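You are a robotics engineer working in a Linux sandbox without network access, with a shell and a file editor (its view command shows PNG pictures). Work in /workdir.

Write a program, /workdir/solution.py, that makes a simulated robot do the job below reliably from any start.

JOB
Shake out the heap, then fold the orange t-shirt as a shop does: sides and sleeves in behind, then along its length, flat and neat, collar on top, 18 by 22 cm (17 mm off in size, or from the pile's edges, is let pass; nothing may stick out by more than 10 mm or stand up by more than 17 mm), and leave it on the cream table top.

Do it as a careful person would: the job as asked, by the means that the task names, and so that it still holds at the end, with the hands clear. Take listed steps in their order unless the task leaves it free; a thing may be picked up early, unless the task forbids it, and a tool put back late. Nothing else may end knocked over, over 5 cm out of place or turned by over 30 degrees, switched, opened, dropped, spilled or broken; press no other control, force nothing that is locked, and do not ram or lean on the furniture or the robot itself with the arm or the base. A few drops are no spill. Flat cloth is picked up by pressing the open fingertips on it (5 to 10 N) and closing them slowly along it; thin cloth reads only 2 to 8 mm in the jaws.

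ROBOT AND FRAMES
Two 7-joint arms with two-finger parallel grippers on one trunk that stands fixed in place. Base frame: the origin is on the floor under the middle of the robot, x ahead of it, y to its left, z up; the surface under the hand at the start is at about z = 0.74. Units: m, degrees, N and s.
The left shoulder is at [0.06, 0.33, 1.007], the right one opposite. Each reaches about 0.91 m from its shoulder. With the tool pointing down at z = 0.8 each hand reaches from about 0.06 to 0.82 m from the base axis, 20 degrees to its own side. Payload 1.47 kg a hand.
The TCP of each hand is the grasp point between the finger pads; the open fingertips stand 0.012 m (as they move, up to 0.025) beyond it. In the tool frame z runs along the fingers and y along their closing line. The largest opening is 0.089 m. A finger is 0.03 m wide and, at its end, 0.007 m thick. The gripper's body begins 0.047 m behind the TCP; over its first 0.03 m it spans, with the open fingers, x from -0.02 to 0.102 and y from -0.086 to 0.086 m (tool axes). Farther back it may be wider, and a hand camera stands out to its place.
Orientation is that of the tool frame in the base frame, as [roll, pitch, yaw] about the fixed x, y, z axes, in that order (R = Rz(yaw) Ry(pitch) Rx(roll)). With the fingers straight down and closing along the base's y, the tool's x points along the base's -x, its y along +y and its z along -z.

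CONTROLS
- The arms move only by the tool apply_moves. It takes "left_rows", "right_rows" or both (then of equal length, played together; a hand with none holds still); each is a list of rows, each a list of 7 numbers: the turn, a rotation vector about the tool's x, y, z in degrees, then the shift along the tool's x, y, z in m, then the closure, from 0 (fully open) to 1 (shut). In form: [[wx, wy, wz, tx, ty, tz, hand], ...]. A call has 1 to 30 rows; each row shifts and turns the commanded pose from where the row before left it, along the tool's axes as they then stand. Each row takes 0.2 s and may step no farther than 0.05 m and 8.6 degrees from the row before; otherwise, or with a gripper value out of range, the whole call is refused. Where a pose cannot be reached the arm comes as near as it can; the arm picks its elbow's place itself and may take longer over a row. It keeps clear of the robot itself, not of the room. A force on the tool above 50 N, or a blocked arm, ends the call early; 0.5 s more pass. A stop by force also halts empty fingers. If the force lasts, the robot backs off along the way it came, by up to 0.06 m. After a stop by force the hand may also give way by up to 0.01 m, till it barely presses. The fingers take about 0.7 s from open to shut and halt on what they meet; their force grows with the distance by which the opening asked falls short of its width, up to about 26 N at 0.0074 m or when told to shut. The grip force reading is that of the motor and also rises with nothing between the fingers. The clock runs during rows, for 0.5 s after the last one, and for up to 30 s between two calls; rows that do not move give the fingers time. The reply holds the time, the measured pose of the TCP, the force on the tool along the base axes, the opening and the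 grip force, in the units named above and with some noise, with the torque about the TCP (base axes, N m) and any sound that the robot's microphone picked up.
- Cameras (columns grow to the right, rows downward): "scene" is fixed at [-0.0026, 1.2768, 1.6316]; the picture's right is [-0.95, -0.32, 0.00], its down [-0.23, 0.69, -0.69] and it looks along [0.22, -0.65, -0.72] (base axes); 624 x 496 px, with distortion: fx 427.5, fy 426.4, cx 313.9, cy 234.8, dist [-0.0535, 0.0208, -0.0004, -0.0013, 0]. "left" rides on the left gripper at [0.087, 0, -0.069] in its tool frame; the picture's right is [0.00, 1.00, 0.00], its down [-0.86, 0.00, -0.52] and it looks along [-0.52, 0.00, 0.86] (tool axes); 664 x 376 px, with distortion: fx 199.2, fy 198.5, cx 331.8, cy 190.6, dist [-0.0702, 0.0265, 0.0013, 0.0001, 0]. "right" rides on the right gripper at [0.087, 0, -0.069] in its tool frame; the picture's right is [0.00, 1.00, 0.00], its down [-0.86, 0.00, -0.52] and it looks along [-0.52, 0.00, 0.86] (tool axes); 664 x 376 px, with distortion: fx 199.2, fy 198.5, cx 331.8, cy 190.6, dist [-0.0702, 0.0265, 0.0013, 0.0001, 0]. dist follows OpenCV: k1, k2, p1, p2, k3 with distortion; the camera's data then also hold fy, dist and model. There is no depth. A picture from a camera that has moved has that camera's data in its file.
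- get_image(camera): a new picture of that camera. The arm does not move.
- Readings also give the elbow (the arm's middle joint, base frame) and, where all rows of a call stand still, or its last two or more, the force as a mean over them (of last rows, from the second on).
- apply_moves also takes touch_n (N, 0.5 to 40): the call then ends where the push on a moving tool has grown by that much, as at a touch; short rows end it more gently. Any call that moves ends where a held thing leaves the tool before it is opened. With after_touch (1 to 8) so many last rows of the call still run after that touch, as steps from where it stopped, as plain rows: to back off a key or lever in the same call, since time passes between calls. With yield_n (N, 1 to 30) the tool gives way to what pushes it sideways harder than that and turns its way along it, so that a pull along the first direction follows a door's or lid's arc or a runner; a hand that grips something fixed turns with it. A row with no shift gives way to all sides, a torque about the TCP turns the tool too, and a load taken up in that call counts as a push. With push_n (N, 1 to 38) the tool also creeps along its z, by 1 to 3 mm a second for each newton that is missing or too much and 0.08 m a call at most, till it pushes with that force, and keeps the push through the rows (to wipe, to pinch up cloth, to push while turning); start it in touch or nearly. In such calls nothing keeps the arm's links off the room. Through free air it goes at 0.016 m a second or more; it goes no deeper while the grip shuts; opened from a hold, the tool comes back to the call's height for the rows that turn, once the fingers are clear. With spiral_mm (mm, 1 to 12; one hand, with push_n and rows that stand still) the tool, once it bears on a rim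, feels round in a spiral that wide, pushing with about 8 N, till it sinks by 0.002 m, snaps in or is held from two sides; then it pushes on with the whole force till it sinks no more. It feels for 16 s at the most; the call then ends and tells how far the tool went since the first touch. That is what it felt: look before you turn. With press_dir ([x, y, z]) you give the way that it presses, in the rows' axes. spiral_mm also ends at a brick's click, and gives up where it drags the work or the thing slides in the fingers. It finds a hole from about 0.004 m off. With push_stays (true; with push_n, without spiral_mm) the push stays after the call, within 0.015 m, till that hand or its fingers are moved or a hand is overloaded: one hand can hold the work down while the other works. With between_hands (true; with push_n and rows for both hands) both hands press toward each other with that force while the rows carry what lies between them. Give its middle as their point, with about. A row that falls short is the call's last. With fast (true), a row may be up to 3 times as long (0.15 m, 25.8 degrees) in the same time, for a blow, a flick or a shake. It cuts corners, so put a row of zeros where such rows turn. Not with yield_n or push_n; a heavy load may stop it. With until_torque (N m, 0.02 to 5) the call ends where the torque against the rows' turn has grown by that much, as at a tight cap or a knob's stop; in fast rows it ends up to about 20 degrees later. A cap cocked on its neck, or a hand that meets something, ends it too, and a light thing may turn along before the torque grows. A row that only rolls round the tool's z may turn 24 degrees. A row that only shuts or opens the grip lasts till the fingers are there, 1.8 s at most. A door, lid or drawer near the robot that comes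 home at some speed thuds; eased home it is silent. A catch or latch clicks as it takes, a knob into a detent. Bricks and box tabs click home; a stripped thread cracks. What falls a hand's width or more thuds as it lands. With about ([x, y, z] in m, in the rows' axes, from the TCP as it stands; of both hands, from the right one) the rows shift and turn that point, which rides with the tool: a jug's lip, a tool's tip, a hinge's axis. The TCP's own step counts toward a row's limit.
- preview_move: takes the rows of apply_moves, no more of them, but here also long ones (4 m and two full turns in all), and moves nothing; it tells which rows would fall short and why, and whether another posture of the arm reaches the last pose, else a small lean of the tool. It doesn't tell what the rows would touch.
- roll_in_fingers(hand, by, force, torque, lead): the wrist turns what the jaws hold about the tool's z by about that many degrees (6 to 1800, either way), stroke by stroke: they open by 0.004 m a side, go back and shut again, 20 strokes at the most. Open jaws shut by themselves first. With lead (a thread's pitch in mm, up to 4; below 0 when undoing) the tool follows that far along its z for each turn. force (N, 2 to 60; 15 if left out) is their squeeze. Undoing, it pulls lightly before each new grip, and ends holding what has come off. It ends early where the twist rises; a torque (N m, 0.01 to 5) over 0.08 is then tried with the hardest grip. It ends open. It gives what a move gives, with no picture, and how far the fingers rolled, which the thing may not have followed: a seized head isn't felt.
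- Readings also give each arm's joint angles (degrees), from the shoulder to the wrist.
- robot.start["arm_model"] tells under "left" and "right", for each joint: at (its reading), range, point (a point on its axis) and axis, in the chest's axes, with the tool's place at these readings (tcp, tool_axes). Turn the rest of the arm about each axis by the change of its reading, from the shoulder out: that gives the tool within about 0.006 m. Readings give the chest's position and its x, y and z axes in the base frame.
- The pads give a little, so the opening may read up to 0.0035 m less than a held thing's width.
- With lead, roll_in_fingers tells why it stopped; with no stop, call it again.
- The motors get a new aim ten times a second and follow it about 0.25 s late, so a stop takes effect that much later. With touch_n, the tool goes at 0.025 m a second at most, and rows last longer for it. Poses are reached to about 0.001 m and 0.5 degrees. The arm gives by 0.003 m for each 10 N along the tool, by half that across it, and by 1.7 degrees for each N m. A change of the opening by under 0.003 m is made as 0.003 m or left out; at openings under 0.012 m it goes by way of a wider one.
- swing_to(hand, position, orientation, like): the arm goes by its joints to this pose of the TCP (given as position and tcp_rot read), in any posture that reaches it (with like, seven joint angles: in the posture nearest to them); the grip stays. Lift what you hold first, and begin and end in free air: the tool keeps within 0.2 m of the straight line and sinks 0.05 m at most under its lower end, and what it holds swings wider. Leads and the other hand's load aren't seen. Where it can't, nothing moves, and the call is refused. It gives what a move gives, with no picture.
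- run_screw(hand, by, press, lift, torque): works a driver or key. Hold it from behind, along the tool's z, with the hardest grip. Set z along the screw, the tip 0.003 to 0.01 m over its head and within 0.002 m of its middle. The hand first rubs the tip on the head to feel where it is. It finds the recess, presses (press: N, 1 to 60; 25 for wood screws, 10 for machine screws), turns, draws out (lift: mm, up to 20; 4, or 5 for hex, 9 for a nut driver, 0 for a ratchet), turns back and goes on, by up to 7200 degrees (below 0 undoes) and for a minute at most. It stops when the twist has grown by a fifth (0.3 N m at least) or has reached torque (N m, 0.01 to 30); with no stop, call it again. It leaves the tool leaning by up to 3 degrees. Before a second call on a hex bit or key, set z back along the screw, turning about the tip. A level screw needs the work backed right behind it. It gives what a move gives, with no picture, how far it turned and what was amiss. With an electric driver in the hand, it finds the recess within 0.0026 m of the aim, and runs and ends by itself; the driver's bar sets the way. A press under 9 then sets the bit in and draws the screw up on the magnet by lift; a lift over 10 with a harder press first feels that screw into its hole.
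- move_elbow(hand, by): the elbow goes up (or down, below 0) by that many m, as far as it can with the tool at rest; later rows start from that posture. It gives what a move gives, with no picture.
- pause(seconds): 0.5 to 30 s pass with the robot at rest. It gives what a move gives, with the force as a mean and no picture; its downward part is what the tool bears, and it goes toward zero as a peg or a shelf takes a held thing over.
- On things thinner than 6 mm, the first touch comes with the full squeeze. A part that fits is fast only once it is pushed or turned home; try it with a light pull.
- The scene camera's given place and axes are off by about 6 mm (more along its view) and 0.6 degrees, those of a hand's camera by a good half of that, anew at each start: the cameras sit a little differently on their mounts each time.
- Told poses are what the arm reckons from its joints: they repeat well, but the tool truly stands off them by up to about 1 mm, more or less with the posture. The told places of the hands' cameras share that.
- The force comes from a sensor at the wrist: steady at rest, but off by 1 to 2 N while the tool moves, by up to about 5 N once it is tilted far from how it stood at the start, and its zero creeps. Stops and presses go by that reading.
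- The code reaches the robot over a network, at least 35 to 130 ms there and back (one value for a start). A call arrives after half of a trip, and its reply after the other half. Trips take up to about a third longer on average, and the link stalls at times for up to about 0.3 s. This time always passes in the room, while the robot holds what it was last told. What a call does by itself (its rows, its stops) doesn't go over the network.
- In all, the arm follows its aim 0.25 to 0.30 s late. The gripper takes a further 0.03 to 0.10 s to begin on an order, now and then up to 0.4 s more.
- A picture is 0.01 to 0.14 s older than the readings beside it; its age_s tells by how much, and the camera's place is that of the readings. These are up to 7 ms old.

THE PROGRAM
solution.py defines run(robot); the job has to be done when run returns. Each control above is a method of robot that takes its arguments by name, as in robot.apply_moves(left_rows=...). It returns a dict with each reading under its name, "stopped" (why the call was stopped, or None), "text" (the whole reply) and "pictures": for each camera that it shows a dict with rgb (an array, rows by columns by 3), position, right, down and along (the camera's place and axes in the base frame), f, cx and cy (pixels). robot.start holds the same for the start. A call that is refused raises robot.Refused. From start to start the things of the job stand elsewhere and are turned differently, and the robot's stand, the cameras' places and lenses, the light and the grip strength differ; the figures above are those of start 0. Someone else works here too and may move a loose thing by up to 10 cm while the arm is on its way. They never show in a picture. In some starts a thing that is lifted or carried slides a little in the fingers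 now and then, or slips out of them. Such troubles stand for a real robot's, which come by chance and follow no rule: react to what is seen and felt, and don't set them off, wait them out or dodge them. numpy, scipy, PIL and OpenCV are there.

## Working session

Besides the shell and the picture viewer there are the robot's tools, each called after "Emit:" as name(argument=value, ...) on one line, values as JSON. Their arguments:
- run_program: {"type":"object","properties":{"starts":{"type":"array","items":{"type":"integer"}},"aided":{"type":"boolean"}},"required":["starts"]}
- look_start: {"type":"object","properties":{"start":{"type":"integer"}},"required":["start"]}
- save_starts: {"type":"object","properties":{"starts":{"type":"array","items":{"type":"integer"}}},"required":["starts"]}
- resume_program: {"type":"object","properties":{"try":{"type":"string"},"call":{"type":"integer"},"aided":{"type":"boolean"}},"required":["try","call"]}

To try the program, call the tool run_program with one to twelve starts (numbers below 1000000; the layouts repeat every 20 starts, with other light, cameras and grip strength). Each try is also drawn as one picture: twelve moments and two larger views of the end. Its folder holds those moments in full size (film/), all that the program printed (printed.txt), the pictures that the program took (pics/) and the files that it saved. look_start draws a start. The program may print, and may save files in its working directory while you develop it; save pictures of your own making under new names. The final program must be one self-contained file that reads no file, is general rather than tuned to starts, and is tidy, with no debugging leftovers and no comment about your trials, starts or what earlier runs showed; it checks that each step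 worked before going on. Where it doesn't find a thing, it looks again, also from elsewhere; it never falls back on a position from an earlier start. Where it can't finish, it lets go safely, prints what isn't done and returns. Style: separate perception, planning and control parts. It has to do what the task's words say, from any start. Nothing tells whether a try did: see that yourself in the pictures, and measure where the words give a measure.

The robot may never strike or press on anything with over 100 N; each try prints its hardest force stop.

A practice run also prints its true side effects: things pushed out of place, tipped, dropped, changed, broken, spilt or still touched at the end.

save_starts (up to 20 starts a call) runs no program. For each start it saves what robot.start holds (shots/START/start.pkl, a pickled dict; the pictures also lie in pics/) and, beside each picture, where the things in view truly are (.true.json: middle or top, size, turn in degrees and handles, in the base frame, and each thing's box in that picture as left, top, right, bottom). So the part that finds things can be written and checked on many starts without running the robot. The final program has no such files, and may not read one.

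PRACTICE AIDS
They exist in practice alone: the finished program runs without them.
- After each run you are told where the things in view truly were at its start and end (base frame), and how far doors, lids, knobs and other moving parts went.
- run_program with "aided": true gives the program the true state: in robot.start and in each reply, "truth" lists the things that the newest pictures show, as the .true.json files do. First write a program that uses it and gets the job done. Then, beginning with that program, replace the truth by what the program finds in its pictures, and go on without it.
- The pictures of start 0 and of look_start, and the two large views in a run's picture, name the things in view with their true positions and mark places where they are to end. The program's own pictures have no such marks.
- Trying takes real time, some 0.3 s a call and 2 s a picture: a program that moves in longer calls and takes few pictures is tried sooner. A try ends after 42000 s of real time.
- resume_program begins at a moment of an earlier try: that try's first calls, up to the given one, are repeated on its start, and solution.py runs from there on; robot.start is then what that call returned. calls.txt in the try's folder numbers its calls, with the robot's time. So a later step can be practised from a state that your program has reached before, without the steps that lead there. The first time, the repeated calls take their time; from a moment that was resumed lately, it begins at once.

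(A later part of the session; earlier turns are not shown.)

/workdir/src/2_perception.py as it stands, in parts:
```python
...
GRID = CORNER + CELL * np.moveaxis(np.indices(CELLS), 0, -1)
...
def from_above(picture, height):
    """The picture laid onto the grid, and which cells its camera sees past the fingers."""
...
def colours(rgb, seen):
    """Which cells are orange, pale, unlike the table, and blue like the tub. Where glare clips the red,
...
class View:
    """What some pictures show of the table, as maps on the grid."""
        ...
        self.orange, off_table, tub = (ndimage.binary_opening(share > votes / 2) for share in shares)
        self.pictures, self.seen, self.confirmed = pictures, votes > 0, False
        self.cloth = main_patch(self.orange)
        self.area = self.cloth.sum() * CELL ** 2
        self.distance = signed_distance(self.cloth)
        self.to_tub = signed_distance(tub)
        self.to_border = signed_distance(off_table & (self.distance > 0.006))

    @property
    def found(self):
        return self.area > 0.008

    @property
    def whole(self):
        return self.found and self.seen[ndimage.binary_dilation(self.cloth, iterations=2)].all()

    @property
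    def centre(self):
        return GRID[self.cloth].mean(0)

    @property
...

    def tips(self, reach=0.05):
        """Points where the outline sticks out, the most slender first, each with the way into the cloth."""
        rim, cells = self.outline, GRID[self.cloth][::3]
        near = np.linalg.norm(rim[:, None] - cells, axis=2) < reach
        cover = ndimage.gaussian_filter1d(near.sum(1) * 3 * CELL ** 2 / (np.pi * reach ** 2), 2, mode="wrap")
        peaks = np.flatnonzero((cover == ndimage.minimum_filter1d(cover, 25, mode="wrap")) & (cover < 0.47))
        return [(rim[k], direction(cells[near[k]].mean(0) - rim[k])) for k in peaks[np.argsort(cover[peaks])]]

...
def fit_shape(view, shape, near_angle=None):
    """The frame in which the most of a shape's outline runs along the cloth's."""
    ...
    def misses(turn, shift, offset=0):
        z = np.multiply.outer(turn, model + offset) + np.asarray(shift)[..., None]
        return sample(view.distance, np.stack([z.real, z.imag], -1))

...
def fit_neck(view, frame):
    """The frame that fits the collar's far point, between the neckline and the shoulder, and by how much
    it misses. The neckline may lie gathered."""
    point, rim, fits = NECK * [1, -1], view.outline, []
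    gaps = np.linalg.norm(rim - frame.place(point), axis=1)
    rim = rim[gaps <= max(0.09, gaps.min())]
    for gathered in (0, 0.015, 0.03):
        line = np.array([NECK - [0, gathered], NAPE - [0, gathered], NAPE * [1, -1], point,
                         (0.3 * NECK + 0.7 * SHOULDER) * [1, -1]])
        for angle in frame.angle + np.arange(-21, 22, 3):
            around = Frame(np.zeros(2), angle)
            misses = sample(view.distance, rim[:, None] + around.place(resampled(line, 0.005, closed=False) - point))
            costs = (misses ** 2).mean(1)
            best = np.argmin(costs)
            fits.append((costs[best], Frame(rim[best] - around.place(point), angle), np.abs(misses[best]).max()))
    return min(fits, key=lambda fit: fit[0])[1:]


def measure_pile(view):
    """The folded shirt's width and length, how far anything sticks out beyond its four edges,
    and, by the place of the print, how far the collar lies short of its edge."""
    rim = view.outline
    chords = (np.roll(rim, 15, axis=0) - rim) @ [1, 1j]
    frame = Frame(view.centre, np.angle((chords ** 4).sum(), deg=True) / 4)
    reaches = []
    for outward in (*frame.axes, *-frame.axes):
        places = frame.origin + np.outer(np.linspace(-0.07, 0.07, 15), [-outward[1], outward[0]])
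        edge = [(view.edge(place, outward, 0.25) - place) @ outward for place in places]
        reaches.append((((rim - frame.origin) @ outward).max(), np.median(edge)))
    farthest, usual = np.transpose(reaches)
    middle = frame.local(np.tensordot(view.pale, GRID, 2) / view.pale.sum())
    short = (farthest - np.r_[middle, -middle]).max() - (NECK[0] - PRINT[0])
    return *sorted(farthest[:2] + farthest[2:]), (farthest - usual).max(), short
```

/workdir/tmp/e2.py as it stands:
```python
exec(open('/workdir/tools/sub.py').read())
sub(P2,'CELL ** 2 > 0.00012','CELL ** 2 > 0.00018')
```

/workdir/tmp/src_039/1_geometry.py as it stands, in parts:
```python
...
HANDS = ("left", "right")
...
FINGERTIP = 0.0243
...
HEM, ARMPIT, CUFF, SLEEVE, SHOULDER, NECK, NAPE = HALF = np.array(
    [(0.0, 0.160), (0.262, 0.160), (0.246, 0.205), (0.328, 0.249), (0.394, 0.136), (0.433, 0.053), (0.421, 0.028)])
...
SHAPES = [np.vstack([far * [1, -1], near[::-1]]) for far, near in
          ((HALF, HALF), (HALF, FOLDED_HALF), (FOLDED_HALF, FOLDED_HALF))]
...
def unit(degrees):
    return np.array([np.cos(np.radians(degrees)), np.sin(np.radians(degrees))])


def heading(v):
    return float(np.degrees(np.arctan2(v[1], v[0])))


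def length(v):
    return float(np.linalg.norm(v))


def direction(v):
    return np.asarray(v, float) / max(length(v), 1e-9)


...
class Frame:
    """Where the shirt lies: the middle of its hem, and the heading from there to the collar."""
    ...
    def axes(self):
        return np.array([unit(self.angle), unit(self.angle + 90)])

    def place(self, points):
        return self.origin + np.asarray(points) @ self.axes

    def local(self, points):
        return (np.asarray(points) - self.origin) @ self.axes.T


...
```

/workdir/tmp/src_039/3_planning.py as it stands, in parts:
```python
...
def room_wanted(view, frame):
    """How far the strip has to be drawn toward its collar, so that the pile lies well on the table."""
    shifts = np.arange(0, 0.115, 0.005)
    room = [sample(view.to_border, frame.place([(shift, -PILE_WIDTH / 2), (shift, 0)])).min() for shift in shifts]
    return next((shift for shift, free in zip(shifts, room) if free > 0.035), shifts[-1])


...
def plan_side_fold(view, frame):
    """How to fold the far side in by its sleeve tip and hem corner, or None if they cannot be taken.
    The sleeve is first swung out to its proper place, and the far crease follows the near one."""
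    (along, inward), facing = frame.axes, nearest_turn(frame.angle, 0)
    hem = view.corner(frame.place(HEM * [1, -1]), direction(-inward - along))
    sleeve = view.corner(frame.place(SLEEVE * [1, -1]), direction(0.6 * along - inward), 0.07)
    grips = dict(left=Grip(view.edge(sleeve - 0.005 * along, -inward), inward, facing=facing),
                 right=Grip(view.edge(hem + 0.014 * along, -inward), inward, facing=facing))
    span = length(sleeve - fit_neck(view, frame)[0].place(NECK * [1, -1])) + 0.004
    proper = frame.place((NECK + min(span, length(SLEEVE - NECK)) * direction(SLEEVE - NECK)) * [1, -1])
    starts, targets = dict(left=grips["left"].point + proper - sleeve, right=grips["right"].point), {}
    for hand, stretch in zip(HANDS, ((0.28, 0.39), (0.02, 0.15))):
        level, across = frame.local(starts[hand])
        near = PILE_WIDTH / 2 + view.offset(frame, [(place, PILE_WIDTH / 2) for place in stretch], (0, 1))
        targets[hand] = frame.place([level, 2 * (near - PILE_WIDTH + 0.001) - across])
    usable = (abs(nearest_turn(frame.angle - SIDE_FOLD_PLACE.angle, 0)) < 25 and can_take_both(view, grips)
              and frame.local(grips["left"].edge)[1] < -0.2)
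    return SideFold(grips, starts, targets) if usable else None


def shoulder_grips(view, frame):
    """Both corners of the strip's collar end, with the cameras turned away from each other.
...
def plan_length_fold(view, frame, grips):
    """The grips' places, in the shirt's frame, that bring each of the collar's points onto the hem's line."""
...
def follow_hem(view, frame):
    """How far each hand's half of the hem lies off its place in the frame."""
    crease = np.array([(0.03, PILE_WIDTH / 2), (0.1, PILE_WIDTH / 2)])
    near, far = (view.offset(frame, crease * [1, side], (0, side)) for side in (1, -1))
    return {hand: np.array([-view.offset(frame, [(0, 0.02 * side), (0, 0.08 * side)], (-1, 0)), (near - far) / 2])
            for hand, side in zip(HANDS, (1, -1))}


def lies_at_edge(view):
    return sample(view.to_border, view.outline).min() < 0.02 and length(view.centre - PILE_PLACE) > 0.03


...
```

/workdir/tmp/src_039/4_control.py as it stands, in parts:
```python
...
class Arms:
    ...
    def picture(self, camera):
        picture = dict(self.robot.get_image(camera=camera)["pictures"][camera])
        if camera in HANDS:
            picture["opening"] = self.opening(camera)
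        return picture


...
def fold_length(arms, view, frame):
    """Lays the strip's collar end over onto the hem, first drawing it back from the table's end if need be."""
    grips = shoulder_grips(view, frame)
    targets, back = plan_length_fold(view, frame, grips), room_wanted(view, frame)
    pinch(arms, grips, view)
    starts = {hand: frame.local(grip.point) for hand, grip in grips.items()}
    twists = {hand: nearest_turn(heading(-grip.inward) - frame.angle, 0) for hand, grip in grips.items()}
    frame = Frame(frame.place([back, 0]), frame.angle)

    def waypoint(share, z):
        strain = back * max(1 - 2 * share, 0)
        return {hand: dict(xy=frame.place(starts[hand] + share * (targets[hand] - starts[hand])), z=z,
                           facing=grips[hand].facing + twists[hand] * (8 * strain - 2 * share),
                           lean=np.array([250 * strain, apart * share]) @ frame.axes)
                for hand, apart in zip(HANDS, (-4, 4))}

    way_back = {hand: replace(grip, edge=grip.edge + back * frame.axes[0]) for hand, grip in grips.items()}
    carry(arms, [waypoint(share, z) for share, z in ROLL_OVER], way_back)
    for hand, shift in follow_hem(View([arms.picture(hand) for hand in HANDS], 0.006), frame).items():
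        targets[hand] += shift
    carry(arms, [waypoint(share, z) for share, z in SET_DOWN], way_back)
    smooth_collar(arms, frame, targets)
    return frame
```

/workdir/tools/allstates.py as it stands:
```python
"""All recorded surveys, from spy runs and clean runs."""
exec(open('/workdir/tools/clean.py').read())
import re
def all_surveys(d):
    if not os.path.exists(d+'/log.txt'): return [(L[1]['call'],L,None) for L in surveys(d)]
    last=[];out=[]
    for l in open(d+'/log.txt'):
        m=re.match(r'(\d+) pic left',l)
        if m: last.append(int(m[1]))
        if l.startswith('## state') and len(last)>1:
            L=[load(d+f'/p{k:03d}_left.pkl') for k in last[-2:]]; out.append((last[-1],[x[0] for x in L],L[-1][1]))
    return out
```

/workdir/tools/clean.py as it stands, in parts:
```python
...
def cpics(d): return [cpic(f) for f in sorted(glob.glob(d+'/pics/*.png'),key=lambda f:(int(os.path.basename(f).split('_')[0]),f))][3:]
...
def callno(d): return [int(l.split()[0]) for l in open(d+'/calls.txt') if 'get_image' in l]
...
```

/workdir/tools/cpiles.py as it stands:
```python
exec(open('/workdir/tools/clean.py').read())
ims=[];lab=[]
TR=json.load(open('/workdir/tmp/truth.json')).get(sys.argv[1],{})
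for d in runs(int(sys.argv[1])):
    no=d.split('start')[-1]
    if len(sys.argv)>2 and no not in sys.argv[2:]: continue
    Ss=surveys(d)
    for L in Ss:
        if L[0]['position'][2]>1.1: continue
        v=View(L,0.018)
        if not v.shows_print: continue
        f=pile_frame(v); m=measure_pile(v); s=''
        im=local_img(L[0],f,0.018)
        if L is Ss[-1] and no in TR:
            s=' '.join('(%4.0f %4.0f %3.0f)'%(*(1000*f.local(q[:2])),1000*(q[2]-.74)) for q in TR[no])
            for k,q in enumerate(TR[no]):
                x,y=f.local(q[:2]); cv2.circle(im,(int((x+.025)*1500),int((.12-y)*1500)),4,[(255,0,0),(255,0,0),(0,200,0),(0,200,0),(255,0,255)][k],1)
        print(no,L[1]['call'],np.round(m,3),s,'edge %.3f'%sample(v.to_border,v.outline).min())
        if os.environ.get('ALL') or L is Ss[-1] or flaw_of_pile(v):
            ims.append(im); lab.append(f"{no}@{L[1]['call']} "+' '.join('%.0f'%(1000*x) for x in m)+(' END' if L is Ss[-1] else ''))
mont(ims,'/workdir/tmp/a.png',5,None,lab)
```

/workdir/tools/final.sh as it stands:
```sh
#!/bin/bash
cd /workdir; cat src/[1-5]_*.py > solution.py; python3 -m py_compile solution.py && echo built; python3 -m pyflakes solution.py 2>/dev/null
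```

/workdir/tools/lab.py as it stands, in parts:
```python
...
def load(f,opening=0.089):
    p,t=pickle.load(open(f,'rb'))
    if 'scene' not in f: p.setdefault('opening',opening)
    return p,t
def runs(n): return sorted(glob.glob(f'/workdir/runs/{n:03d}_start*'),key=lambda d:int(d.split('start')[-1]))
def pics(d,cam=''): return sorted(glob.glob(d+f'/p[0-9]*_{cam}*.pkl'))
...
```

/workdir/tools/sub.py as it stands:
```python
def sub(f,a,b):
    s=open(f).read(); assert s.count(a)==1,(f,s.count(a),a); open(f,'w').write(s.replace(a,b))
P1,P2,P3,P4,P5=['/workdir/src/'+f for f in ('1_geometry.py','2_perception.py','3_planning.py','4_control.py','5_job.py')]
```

View /workdir/tmp/a.png

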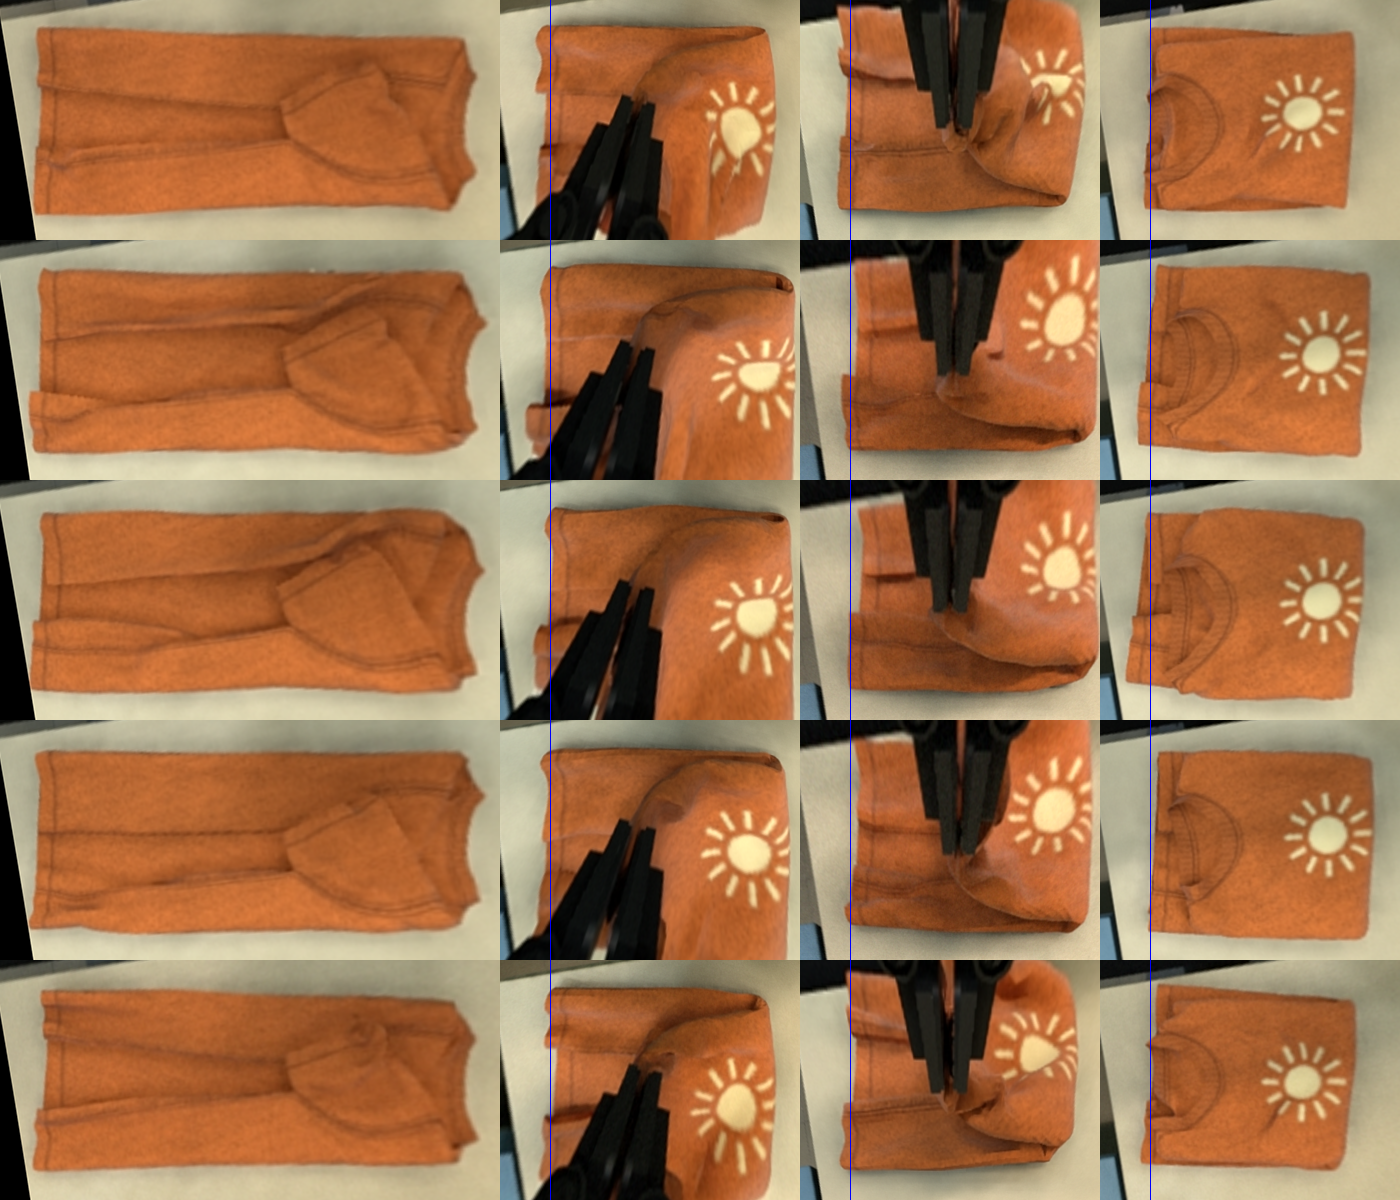

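```bash
cd /workdir; cat > tmp/t47.py <<'E'
exec(open('/workdir/tools/allstates.py').read())
from multiprocessing import Pool
def spy_pics(d):
    out=[]
    for f in pics(d):
        p,t=load(f); p['call']=int(os.path.basename(f)[1:4]); p['cam']=f[:-4].split('_')[-1]; out.append(p)
    return out
def tip(p):
    r,dn,al=(np.array(p[k]) for k in ('right','down','along'))
    z=0.856*al-0.517*dn; x=-0.517*al-0.856*dn
    return np.array(p['position'])-0.087*x+(0.069+FINGERTIP)*z
def disc(p,h,f):
    rgb,seen=from_above(dict((k,v) for k,v in p.items() if k!='opening'),h)
    orange,pale,_,_=colours(rgb,seen)
    loc=f.local(GRID); box=(loc[...,0]>0.1)&(loc[...,0]<0.3)&(np.abs(loc[...,1])<0.07)
    m=pale&ndimage.binary_fill_holes(orange)&box
    if m.sum()<20: return None
    dt=ndimage.distance_transform_edt(m); core=dt>0.6*dt.max()
    return loc[core].mean(0),loc[m].mean(0),m.sum()*4
def one(d):
    out=[];no=d.split('start')[-1]
    Ss=all_surveys(d); spy=os.path.exists(d+'/log.txt')
    if spy: P=spy_pics(d)
    else:
        P=cpics(d)
        for p,c in zip(P,callno(d)): p['call']=c
    for (n,A,_),(m,B,_) in zip(Ss,Ss[1:]):
        if B[0]['position'][2]>1.1: continue
        mid=[p for p in P if n<p['call']<m-1 and p['position'][2]<1.0]
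        if len(mid)!=4: continue
        v=View(A,0.005); f=fit_shape(v,SHAPES[2],81); b=View(B,0.018)
        if not b.shows_print: continue
        back=room_wanted(v,f); f2=Frame(f.place([back,0]),f.angle)
        for p in mid[2:]: p['opening']=0.004
        sh=follow_hem(View(mid[2:],0.006),f2); g=shoulder_grips(v,f); tg=plan_length_fold(v,f,g)
        tips=[tip(p) for p in mid[2:]]; tx=np.mean([f2.local(t[:2])[0] for t in tips]); tz=np.mean([t[2] for t in tips])-.74
        D={h:[disc(p,h,f2) for p in mid[2:]] for h in (0.03,0.05)}
        if any(x is None for h in D for x in D[h]): out.append(f'{no} none'); continue
        dy=[D[h][0][0][1]-D[h][1][0][1] for h in D]; t=dy[0]/(dy[0]-dy[1]); h=0.03+0.02*t
        c=np.mean([(1-t)*D[0.03][k][0]+t*D[0.05][k][0] for k in (0,1)],0)
        c5=np.mean([D[0.05][k][0] for k in (0,1)],0)
        pr=f2.local(np.tensordot(b.pale,GRID,2)/b.pale.sum())
        end=np.mean([tg[k][0]+sh[k][0] for k in HANDS]); gx=np.mean([f.local(g[k].point)[0] for k in HANDS])
        out.append((d[14:17]+'/'+no,m,*np.round(1000*np.array([gx,tx,tz,c[0],h,np.hypot(c[0]-tx,h-tz),c5[0]-tx,end,pr[0],pr[0]-end,measure_pile(b)[3]])),D[0.05][0][2],D[0.05][1][2]))
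    return out
with Pool(2) as p: R=sum(p.map(one,runs(38)+runs(39)),[])
print('start call  gripx tipx tipz | printx printz dist dx@5 | end  finalprint  final-end short')
for r in R: print(r if isinstance(r,str) else ' '.join('%7s'%(x if isinstance(x,str) else '%.0f'%x) for x in r))
A=np.array([r[2:] for r in R if not isinstance(r,str)],float)
for k,name in ((5,'dist'),(6,'dx5'),(0,'gx')): print(name,np.corrcoef(A[:,k],A[:,9])[0,1],np.polyfit(A[:,k],A[:,9],1))
print(A[:,9].std(),A[:,10].std())
E
time python3 tmp/t47.py
```

```text
start call  gripx tipx tipz | printx printz dist dx@5 | end  finalprint  final-end short
 039/81     143     378     103      89     180      23     101      66      57     153      96       7    1412    1184
 039/81     335     379     103      89     186      28     103      73      61     137      76       4    1216    1584
 039/82     151     381     107      89     185      26     101      68      61     161     101      11    1352    1204
 039/83     178     378     104      87     182      27      99      69      51     150     100      12    1584     924
 039/84     252     381     100      89     170      40      86      65      45     121      76      -2     556     356
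 039/85     159     377     103      89     180      41      91      73      43     156     113       8     688     372
 039/86     141     381     103      89     186      28     103      73      45     151     107       3    1300     348
 039/87     215     383      98      89     184      22     109      73      44     141      97       5    1312    1220
 039/87     528     374     103      88     189      30     104      76      44     148     105      17    1180    1276
 039/88     122     385     103      89     198      31     112      84      51     170     119      28    1288    1404
 039/88     278     385     101      89     197      28     114      84      53     167     114      33    1440    1252
 039/88     475     383     105      90     191      26     107      75      58     176     118      22    1516    1376
 039/89     294     378     102      87     165      43      78      61      50     130      80       1    1632     860
 039/89     424     381      99      88     173      44      86      72      49     151     102      15     492     676
 039/90     140     372     105      89     176      34      90      64      53     151      97      12    1480    1196
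 039/91     115     373     106      89     177      31      92      63      57     149      92       5    1508     996
dist 0.5724923938685951 [ 0.75596734 25.09971734]
dx5 0.6984387170863922 [ 1.40864548 -0.71545013]
gx 0.3391602846451105 [   1.1645872  -342.17998407]
13.171791592262611 9.438741640176406
real	0m28.409s
user	0m45.926s
sys	0m3.140s
```

```bash
cd /workdir; diff -r src tmp/src_039 | head -80; ls runs | tail -3
```

```text
diff -r src/2_perception.py tmp/src_039/2_perception.py
58,70d57
< def colours(rgb, seen):
<     """Which cells are orange, pale, unlike the table, and blue like the tub. Where glare clips the red,
<     the green tells cloth from print, measured against the table's tint."""
<     red, green, blue = np.moveaxis(rgb, -1, 0)
<     light = np.percentile(red[seen], 75) if seen.any() else 1.0
<     orange = (red - green > 0.17 * (red + green + 10)) & (red > 0.3 * light)
<     pale, clipped = seen & ~orange & (red > 0.7 * light), red > 245
<     table = pale & ~clipped
<     tint = min(np.median(green[table] / red[table]), 0.97) if table.any() else 0.9
<     return (orange | clipped & (green < 228 * tint), pale & ~(clipped & (green < 248 * tint)),
<             (red < 0.45 * light) | (blue > red + 5), blue > 1.25 * red + 10)
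< 
< 
78c65,69
<             orange, pale, off_table, tub = colours(rgb, seen)
---
>             red, green, blue = np.moveaxis(rgb, -1, 0)
>             light = np.percentile(red[seen], 75) if seen.any() else 1.0
>             glaring = (red > 245) & (blue < 0.54 * red)
>             orange = (red - green > 0.17 * (red + green + 10)) & (red > 0.3 * light) | glaring
>             off_table = (red < 0.45 * light) | (blue > red + 5)
80c71
<             for share, kind in zip(shares, (orange, off_table, tub)):
---
>             for share, kind in zip(shares, (orange, off_table, blue > 1.25 * red + 10)):
83c74,75
<             self.pale += (pale & ndimage.binary_erosion(main_patch(orange & seen), iterations=3)) / len(pictures)
---
>             within = ndimage.binary_erosion(main_patch(orange & seen), iterations=3)
>             self.pale += (within & seen & ~orange & (red > 0.7 * light)) / len(pictures)
112c104
<         return self.pale.sum() * CELL ** 2 > 0.00018
---
>         return self.pale.sum() * CELL ** 2 > 0.00012
039_start89
039_start90
039_start91
```

```bash
cd /workdir; cat > tmp/e3.py <<'E'
exec(open('/workdir/tools/sub.py').read())
# print's middle, collar fit
sub(P2,'''    def tips(self, reach=0.05):''','''    @property
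    def print_centre(self):
        return np.tensordot(self.pale, GRID, 2) / self.pale.sum()

    def tips(self, reach=0.05):''')
sub(P2,'''    middle = frame.local(np.tensordot(view.pale, GRID, 2) / view.pale.sum())
''','''    middle = frame.local(view.print_centre)
''')
sub(P2,'''    """The frame that fits the collar's far point, between the neckline and the shoulder, and by how much
    it misses. The neckline may lie gathered."""
    point, rim, fits = NECK * [1, -1], view.outline, []
    gaps = np.linalg.norm(rim - frame.place(point), axis=1)
    rim = rim[gaps <= max(0.09, gaps.min())]
''','''    """The frame that fits the collar's far point, between the neckline and the shoulder, and by how much
    it misses. That point is looked for above the print; the neckline may lie gathered."""
    point, rim, fits = NECK * [1, -1], view.outline, []
    gaps = np.linalg.norm(rim - view.print_centre - 0.165 * unit(frame.angle - 8), axis=1)
    rim = rim[gaps <= max(0.06, gaps.min())]
''')
sub(P2,'''def measure_pile(view):''','''def find_disc(picture, around, height):
    """The middle of the print's disc, if the picture shows it around a place at this height; or None."""
    orange, pale, _, _ = colours(*from_above(picture, height))
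    depth = ndimage.distance_transform_edt(
        pale & ndimage.binary_fill_holes(orange) & (np.linalg.norm(GRID - around, axis=2) < 0.07))
    return GRID[depth > 0.6 * depth.max()].mean(0) if depth.max() > 2.5 else None


def measure_pile(view):''')
# sleeve tug
sub(P3,'''    span = length(sleeve - fit_neck(view, frame)[0].place(NECK * [1, -1])) + 0.004
    proper = frame.place((NECK + min(span, length(SLEEVE - NECK)) * direction(SLEEVE - NECK)) * [1, -1])
    starts, targets = dict(left=grips["left"].point + proper - sleeve, right=grips["right"].point), {}
''','''    swing = unit(heading((SLEEVE - NECK) * [1, -1]) + 90) @ frame.axes
    tug = np.clip((frame.place(SLEEVE * [1, -1]) - sleeve) @ swing, 0, 0.015) * swing
    starts, targets = dict(left=grips["left"].point + tug, right=grips["right"].point), {}
''')
sub(P3,'''The sleeve is first swung out to its proper place, and the far crease follows the near one.''','''The sleeve is first swung toward its proper place, and the far crease follows the near one.''')
E
python3 tmp/e3.py
cat > tmp/t48.py <<'E'
exec(open('/workdir/tmp/t47.py').read().split('def disc')[0])
def one(d):
    out=[];no=d.split('start')[-1]
    Ss=all_surveys(d); spy=os.path.exists(d+'/log.txt')
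    if spy: P=spy_pics(d)
    else:
        P=cpics(d)
        for p,c in zip(P,callno(d)): p['call']=c
    for (n,A,_),(m,B,_) in zip(Ss,Ss[1:]):
        if B[0]['position'][2]>1.1: continue
        mid=[p for p in P if n<p['call']<m-1 and p['position'][2]<1.0]
        if len(mid)<4: continue
        mid=[[p for p in mid if p['cam']==h][-1] for h in HANDS]
        v=View(A,0.005); f=fit_shape(v,SHAPES[2],81); b=View(B,0.018)
        if not b.shows_print: continue
        back=room_wanted(v,f); f2=Frame(f.place([back,0]),f.angle)
        tips=[tip(p) for p in mid]; tx=np.mean([f2.local(t[:2])[0] for t in tips]); r=[]
        for op in (0.004,None):
            Q=[dict({k:v for k,v in p.items() if k!='opening'},**({'opening':op} if op else {})) for p in mid]
            D=[find_disc(p,f2.place([tx+0.08,0]),0.05) for p in Q]
            r+=[np.nan if x is None else 1000*(f2.local(x)[0]-tx) for x in D]
        out.append((d[14:17]+'/'+no,m,1000*tx,*r,1000*measure_pile(b)[3]))
    return out
with Pool(2) as p: R=sum(p.map(one,runs(38)+runs(39)),[])
for r in R: print(' '.join('%7s'%(x if isinstance(x,str) else '%.0f'%x) for x in r))
E
time python3 tmp/t48.py; python3 -c "
import numpy as np
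v=(np.array([0.328,0.249])-[0.433,0.053])*[1,-1]; a=np.degrees(np.arctan2(v[1],v[0]))+90; print(np.cos(np.radians(a)),np.sin(np.radians(a)))"
```

```text
 038/60     154      44      98      96      98      96      14
 038/62     129      55     112     104     112     104      20
 038/64     150      43     nan     103     nan     103      20
 038/65     132      45      97      93      97      93      14
 038/66     128      43      92      90      92      90       6
 038/69     129      51     109      90     109      90      21
 038/71     151      41      96     102      96     102      12
 038/75     155      48      97      93      97      93       9
 038/78     146      57      97      91      97      91       9
 038/79     129      57      93      92      93      92       4
 039/81     143     103      68      63      68      63       7
 039/81     335     103      75      70      75      70       4
 039/82     151     107      70      68      70      67      11
 039/83     178     104      73      64      73      64      12
 039/84     252     100     nan     nan     nan     nan      -2
 039/85     159     103     nan     nan     nan     nan       8
 039/86     141     103      70     nan      70     nan       3
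 039/87     215      98      75      70      75      70       5
 039/87     528     103      76      77      76      77      17
 039/88     122     103      86      82      86      82      28
 039/88     278     101      87      81      87      81      33
 039/88     475     105      76      73      76      73      22
 039/89     294     102      61      61      61      61       1
 039/89     424      99     nan      78     nan      78      15
 039/90     140     105      65      67      65      64      12
 039/91     115     106      68      59      68      59       5
0.8814799700287822 -0.47222141251541877
real	0m30.651s
user	0m53.499s
sys	0m3.236s
```

```bash
cd /workdir; time python3 tmp/t42.py | cut -c1-150
```

```text
034/22@50 pale 2274 miss  5 ang 80 80 print in neck frame [ -8. -28.] d 160 head 71 off 7 -> near 86 96 print False
034/24@76 pale 1728 miss  8 ang 66 66 print in neck frame [-18. -54.] d 168 head 67 off 93 -> near 85 93 print False
034/25@53 pale  884 miss  6 ang 77 80 print in neck frame [-16. -26.] d 168 head 71 off 74 -> near 86 88 print False
034/27@77 pale 1188 miss  6 ang 69 72 print in neck frame [-22. -33.] d 173 head 66 off 79 -> near 88 91 print False
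034/28@58 pale 1440 miss  3 ang 77 80 print in neck frame [-13. -18.] d 166 head 68 off 13 -> near 87 91 print False
034/29@64 pale 1020 miss  8 ang 76 79 print in neck frame [-26. -49.] d 176 head 77 off 96 -> near 79 90 print False
034/30@55 pale 1976 miss  5 ang 76 76 print in neck frame [-20. -33.] d 171 head 69 off 11 -> near 72 92 print False
034/32@58 pale 1548 miss  4 ang 79 79 print in neck frame [ -8. -33.] d 159 head 72 off 5 -> near 90 90 print False
034/33@75 pale 1016 miss  9 ang 71 74 print in neck frame [-25. -47.] d 175 head 72 off 97 -> near 38 142 print False
034/33@106 pale 1110 miss  6 ang 83 83 print in neck frame [-17. -50.] d 167 head 82 off 19 -> near 82 90 print False
034/33@151 pale 1302 miss  9 ang 77 74 print in neck frame [ -7. -67.] d 158 head 79 off 29 -> near 90 75 print False
034/34@59 pale 1286 miss  5 ang 71 71 print in neck frame [-17. -20.] d 170 head 60 off 1 -> near 87 91 print False
034/36@60 pale 2048 miss  5 ang 75 78 print in neck frame [ -4. -22.] d 157 head 67 off 7 -> near 83 87 print False
034/37@56 pale 1628 miss  5 ang 79 79 print in neck frame [ -4. -25.] d 157 head 69 off 2 -> near 92 91 print False
035/40@117 pale 1836 miss  3 ang 73 70 print in neck frame [ -1. -33.] d 153 head 63 off 6 -> near 83 87 print False
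035/41@75 pale 1714 miss  5 ang 67 67 print in neck frame [-18. -30.] d 170 head 60 off 14 -> near 87 86 print False
035/42@57 pale 2584 miss  5 ang 82 82 print in neck frame [ -3. -25.] d 156 head 72 off 5 -> near 83 88 print False
035/43@61 pale 1218 miss  7 ang 80 80 print in neck frame [-25. -40.] d 176 head 76 off 12 -> near 87 92 print False
035/45@60 pale 1608 miss  4 ang 85 85 print in neck frame [-22. -32.] d 174 head 78 off 8 -> near 93 91 print False
035/47@82 pale 1072 miss  7 ang 71 74 print in neck frame [-26. -45.] d 177 head 71 off 83 -> near 97 91 print False
035/50@60 pale 1450 miss  4 ang 83 83 print in neck frame [ -5. -28.] d 157 head 74 off 1 -> near 92 87 print False
035/53@83 pale 1794 miss  7 ang 69 75 print in neck frame [-19. -27.] d 171 head 66 off 86 -> near 85 94 print False
035/54@54 pale 1276 miss  3 ang 77 77 print in neck frame [ -5. -24.] d 158 head 66 off 4 -> near 88 88 print False
035/57@58 pale 1802 miss  6 ang 81 81 print in neck frame [ -4. -20.] d 158 head 69 off 2 -> near 81 99 print False
038/60@87 pale  620 miss  8 ang 72 75 print in neck frame [-30. -49.] d 180 head 73 off 91 -> near 87 91 print False
038/61@118 pale 2034 miss  3 ang 78 69 print in neck frame [ 12. -49.] d 138 head 68 off 38 -> near 88 92 print False
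038/62@62 pale 1292 miss  4 ang 81 81 print in neck frame [ -6. -25.] d 159 head 71 off 6 -> near 93 91 print False
038/63@122 pale 1656 miss  3 ang 82 70 print in neck frame [ 21. -51.] d 129 head 69 off 51 -> near 91 91 print False
038/63@169 pale 1560 miss  5 ang 80 65 print in neck frame [ 20. -62.] d 130 head 69 off 51 -> near 92 89 print False
038/64@83 pale 1102 miss  9 ang 78 81 print in neck frame [-29. -45.] d 179 head 79 off 27 -> near 83 88 print False
038/65@65 pale 1636 miss  6 ang 72 69 print in neck frame [-10. -44.] d 161 head 66 off 69 -> near 89 88 print False
038/66@61 pale 1830 miss  4 ang 67 70 print in neck frame [-18. -26.] d 170 head 61 off 78 -> near 84 88 print False
038/69@62 pale 2014 miss  4 ang 73 73 print in neck frame [-12. -27.] d 164 head 64 off 11 -> near 89 91 print False
038/71@84 pale 1110 miss  7 ang 74 77 print in neck frame [-23. -41.] d 174 head 73 off 32 -> near 85 88 print False
038/75@88 pale 1236 miss  5 ang 61 70 print in neck frame [-20. -37.] d 170 head 65 off 52 -> near 85 88 print False
038/78@79 pale 1378 miss  6 ang 72 72 print in neck frame [-25. -45.] d 176 head 69 off 21 -> near 82 90 print False
038/79@60 pale 1524 miss  5 ang 75 75 print in neck frame [-11. -39.] d 162 head 70 off 79 -> near 85 91 print False
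039/80@87 pale  482 miss  4 ang 71 71 print in neck frame [-25. -42.] d 175 head 67 off 14 -> near 83 89 print False
039/80@252 pale 1462 miss  3 ang 79 82 print in neck frame [  3. -14.] d 152 head 67 off 5 -> near 92 92 print False
039/80@333 pale  494 miss  4 ang 71 71 print in neck frame [-11. -35.] d 162 head 64 off 4 -> near 82 87 print False
039/80@417 pale  488 miss  4 ang 82 82 print in neck frame [  5. -28.] d 147 head 72 off 7 -> near 92 89 print False
039/80@498 pale 1290 miss  5 ang 73 73 print in neck frame [ -3. -23.] d 156 head 62 off 1 -> near 89 98 print False
039/81@83 pale 1954 miss  5 ang 69 75 print in neck frame [-18. -34.] d 170 head 68 off 86 -> near 87 90 print False
039/81@275 pale 1942 miss  4 ang 83 80 print in neck frame [ -6. -29.] d 157 head 72 off 5 -> near 91 88 print False
039/82@61 pale  836 miss  6 ang 73 70 print in neck frame [-27. -55.] d 177 head 71 off 14 -> near 86 90 print False
039/83@86 pale 1902 miss  7 ang 73 76 print in neck frame [-19. -38.] d 170 head 71 off 80 -> near 87 86 print False
039/84@56 pale 2360 miss 13 ang 64 85 print in neck frame [48. 41.] d 139 head 42 off 33 -> near 88 99 print False
039/84@172 pale 2058 miss  5 ang 78 75 print in neck frame [ -2. -33.] d 154 head 68 off 9 -> near 68 88 print False
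039/85@63 pale 1356 miss  3 ang 75 75 print in neck frame [-24. -33.] d 175 head 69 off 9 -> near 87 88 print False
039/86@81 pale 1886 miss  7 ang 70 73 print in neck frame [-21. -36.] d 172 head 67 off 83 -> near 85 88 print False
039/87@65 pale  858 miss  8 ang 70 76 print in neck frame [-24. -39.] d 175 head 72 off 96 -> near 86 90 print False
039/87@155 pale 1768 miss  6 ang 81 81 print in neck frame [  0. -20.] d 153 head 69 off 10 -> near 89 92 print False
039/87@468 pale 1380 miss  7 ang 68 71 print in neck frame [-19. -44.] d 169 head 68 off 90 -> near 78 88 print False
039/88@62 pale 2162 miss  3 ang 81 81 print in neck frame [ -5. -24.] d 157 head 70 off 3 -> near 86 93 print False
039/88@220 pale 2190 miss  7 ang 82 76 print in neck frame [ -8. -42.] d 159 head 73 off 4 -> near 90 92 print False
039/88@413 pale 2170 miss  4 ang 79 79 print in neck frame [ -9. -19.] d 163 head 66 off 7 -> near 85 88 print False
039/89@62 pale 1144 miss 10 ang 71 71 print in neck frame [-27. -51.] d 177 head 70 off 94 -> near 83 120 print False
039/89@220 pale 1544 miss  4 ang 79 79 print in neck frame [  3. -21.] d 150 head 66 off 6 -> near 89 88 print False
039/89@346 pale 1798 miss  7 ang 76 76 print in neck frame [  6. -24.] d 147 head 65 off 18 -> near 85 90 print False
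039/90@62 pale 2526 miss  5 ang 79 82 print in neck frame [  4. -20.] d 150 head 69 off 10 -> near 88 89 print False
039/91@55 pale 1794 miss  5 ang 70 73 print in neck frame [-21. -35.] d 172 head 67 off 85 -> near 84 90 print False
real	2m45.608s
user	5m9.487s
sys	0m9.697s
```

View /workdir/tmp/a.png

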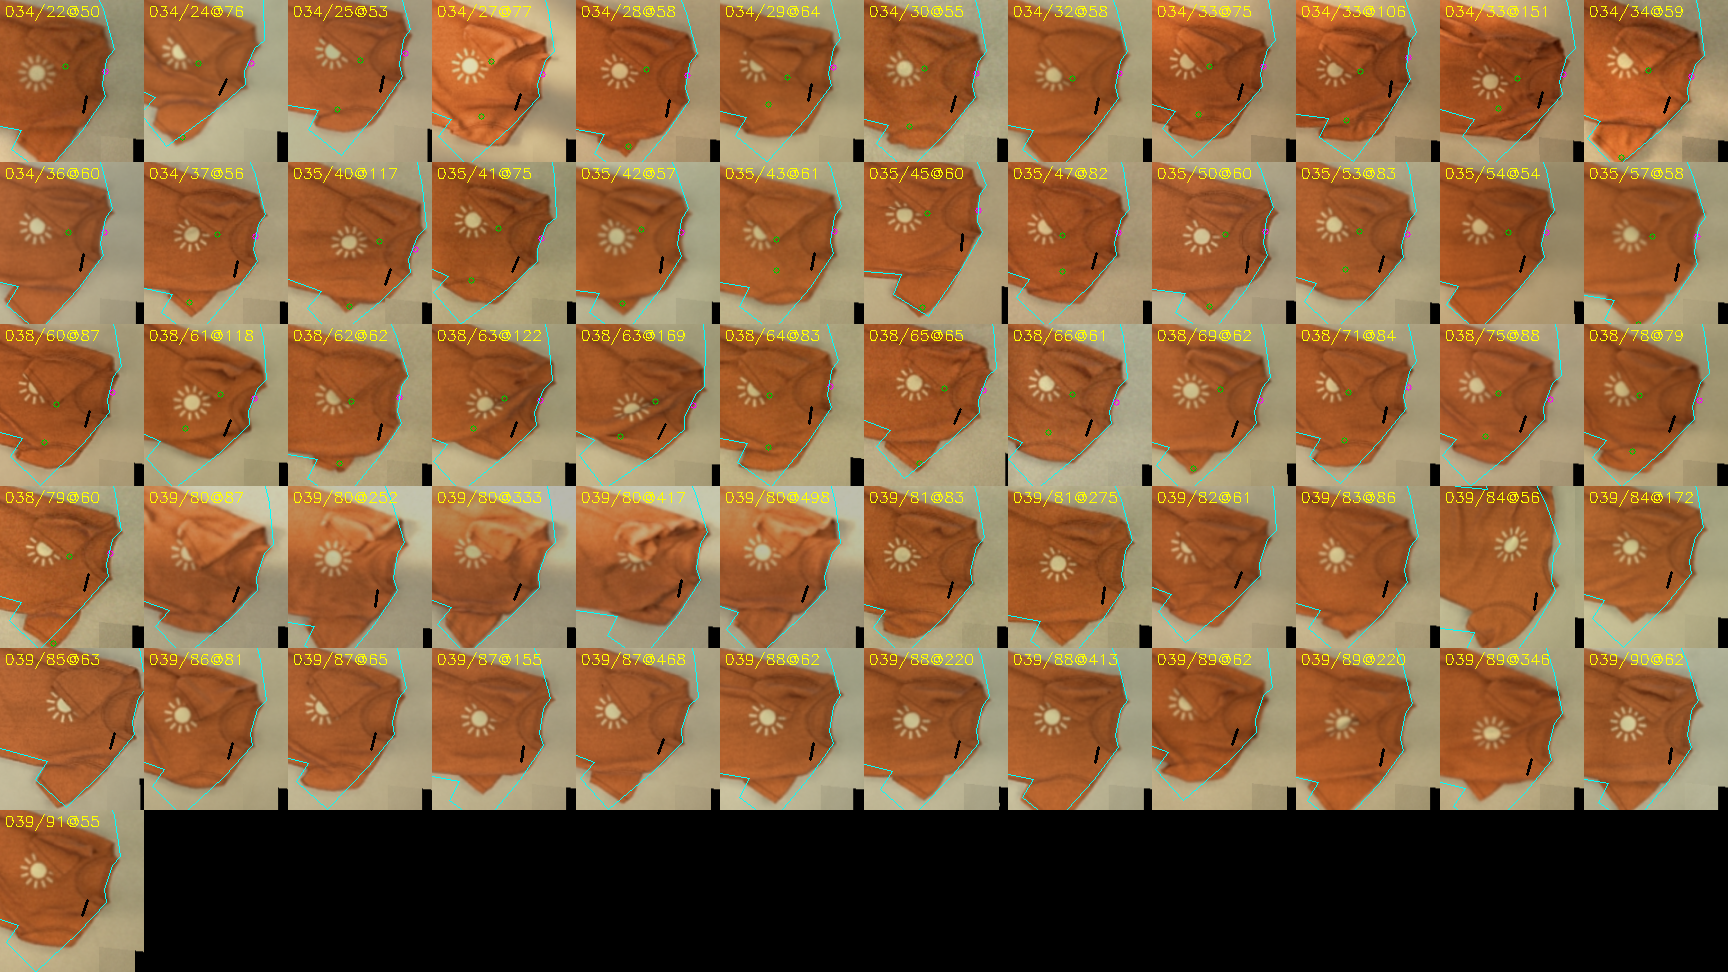

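```bash
cd /workdir; cat > tmp/e4.py <<'E'
exec(open('/workdir/tools/sub.py').read())
sub(P3,'''def lies_at_edge(view):''','''def follow_print(pictures, frame, middle):
    """How much farther the hands have to carry the collar. The less cloth they hold, the farther the print
    trails behind their middle."""
    discs = [find_disc(picture, middle + 0.08 * frame.axes[0], 0.05) for picture in pictures]
    trails = [(disc - middle) @ frame.axes[0] for disc in discs if disc is not None]
    return np.clip(1.2 * (np.mean(trails) - 0.07), 0, 0.018) if trails else 0.0


def lies_at_edge(view):''')
sub(P4,'''    for hand, shift in follow_hem(View([arms.picture(hand) for hand in HANDS], 0.006), frame).items():
        targets[hand] += shift
''','''    pictures = [arms.picture(hand) for hand in HANDS]
    farther = follow_print(pictures, frame, (arms.aim["left"].xy + arms.aim["right"].xy) / 2)
    for hand, shift in follow_hem(View(pictures, 0.006), frame).items():
        targets[hand] += shift - [farther, 0]
''')
E
grep -q follow_print src/3_planning.py || python3 tmp/e4.py; tools/final.sh; timeout 200 python3 tools/dry2.py | tail -15; python3 tools/cpiles.py 39 | tail -32
```

```text
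built
The shirt is folded and lies on the table.
81 143 [0.177 0.211 0.01  0.007]  edge 0.025
81 335 [0.189 0.208 0.005 0.004]  edge 0.007
81 349 [0.189 0.208 0.003 0.006] (   1  -62  19) (   4   30   7) (  87  -26  19) ( 101   45  10) (  21  -22  10) edge 0.052
82 151 [0.183 0.214 0.007 0.011]  edge 0.013
82 165 [0.183 0.213 0.006 0.011] (  23  -29  14) (   4   37  15) (  96  -70  14) (  94   42  13) (   9    2   5) edge 0.061
83 178 [0.183 0.21  0.008 0.012]  edge 0.009
83 192 [0.183 0.21  0.006 0.013] (   2  -45  11) (   4   30  12) ( 109  -59  14) ( 101   36   9) (  14  -22   6) edge 0.053
84 252 [ 0.18   0.204  0.008 -0.002]  edge 0.006
84 262 [ 0.181  0.205  0.008 -0.001] (  -4  -45  14) (  16   30   6) (  89  -36  17) ( 108   54   9) (  18  -25  19) edge 0.057
85 159 [0.183 0.21  0.004 0.008]  edge 0.019
85 169 [0.184 0.21  0.004 0.008] (   3  -24  10) (   0   24  11) (  88  -66  15) (  97   49   9) (  15  -14  15) edge 0.021
86 141 [0.182 0.205 0.002 0.003]  edge 0.013
86 155 [0.184 0.205 0.003 0.004] (  -1  -40  12) (   3   24  11) (  96  -47  17) (  78   54  10) (  15  -18   7) edge 0.056
87 215 [0.198 0.207 0.004 0.005]  edge 0.013
87 528 [0.183 0.211 0.004 0.017]  edge 0.007
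87 538 [0.182 0.212 0.004 0.017] (   6  -39  21) (   8   36   7) (  82  -42  19) ( 109   33   9) (  17  -22  14) edge 0.009
88 122 [0.188 0.223 0.007 0.028]  edge 0.010
88 278 [0.191 0.225 0.007 0.033]  edge 0.013
88 475 [0.186 0.218 0.003 0.022]  edge 0.019
88 489 [0.187 0.219 0.003 0.023] (   2  -49  11) (   5    7  13) (  85  -52  17) ( 115   38   9) (  26  -16   6) edge 0.055
89 294 [0.18  0.21  0.013 0.001]  edge 0.009
89 424 [0.181 0.213 0.005 0.015]  edge 0.019
89 438 [0.182 0.214 0.005 0.017] (  -2  -38  10) (   9   40   7) ( 118  -32  23) ( 121   33   7) (  29  -25  15) edge 0.065
90 140 [0.18  0.209 0.008 0.012]  edge 0.015
90 152 [0.182 0.207 0.005 0.01 ] (  -1  -50  14) (   1   42   7) ( 100  -47  23) (  81   55   9) (  41   -9  32) edge 0.063
91 115 [0.179 0.205 0.006 0.005]  edge 0.011
91 129 [0.18  0.207 0.006 0.006] (   1  -40   9) (   7   38  17) (  91  -49  17) (  84   57   9) (   9  -21  15) edge 0.052
```

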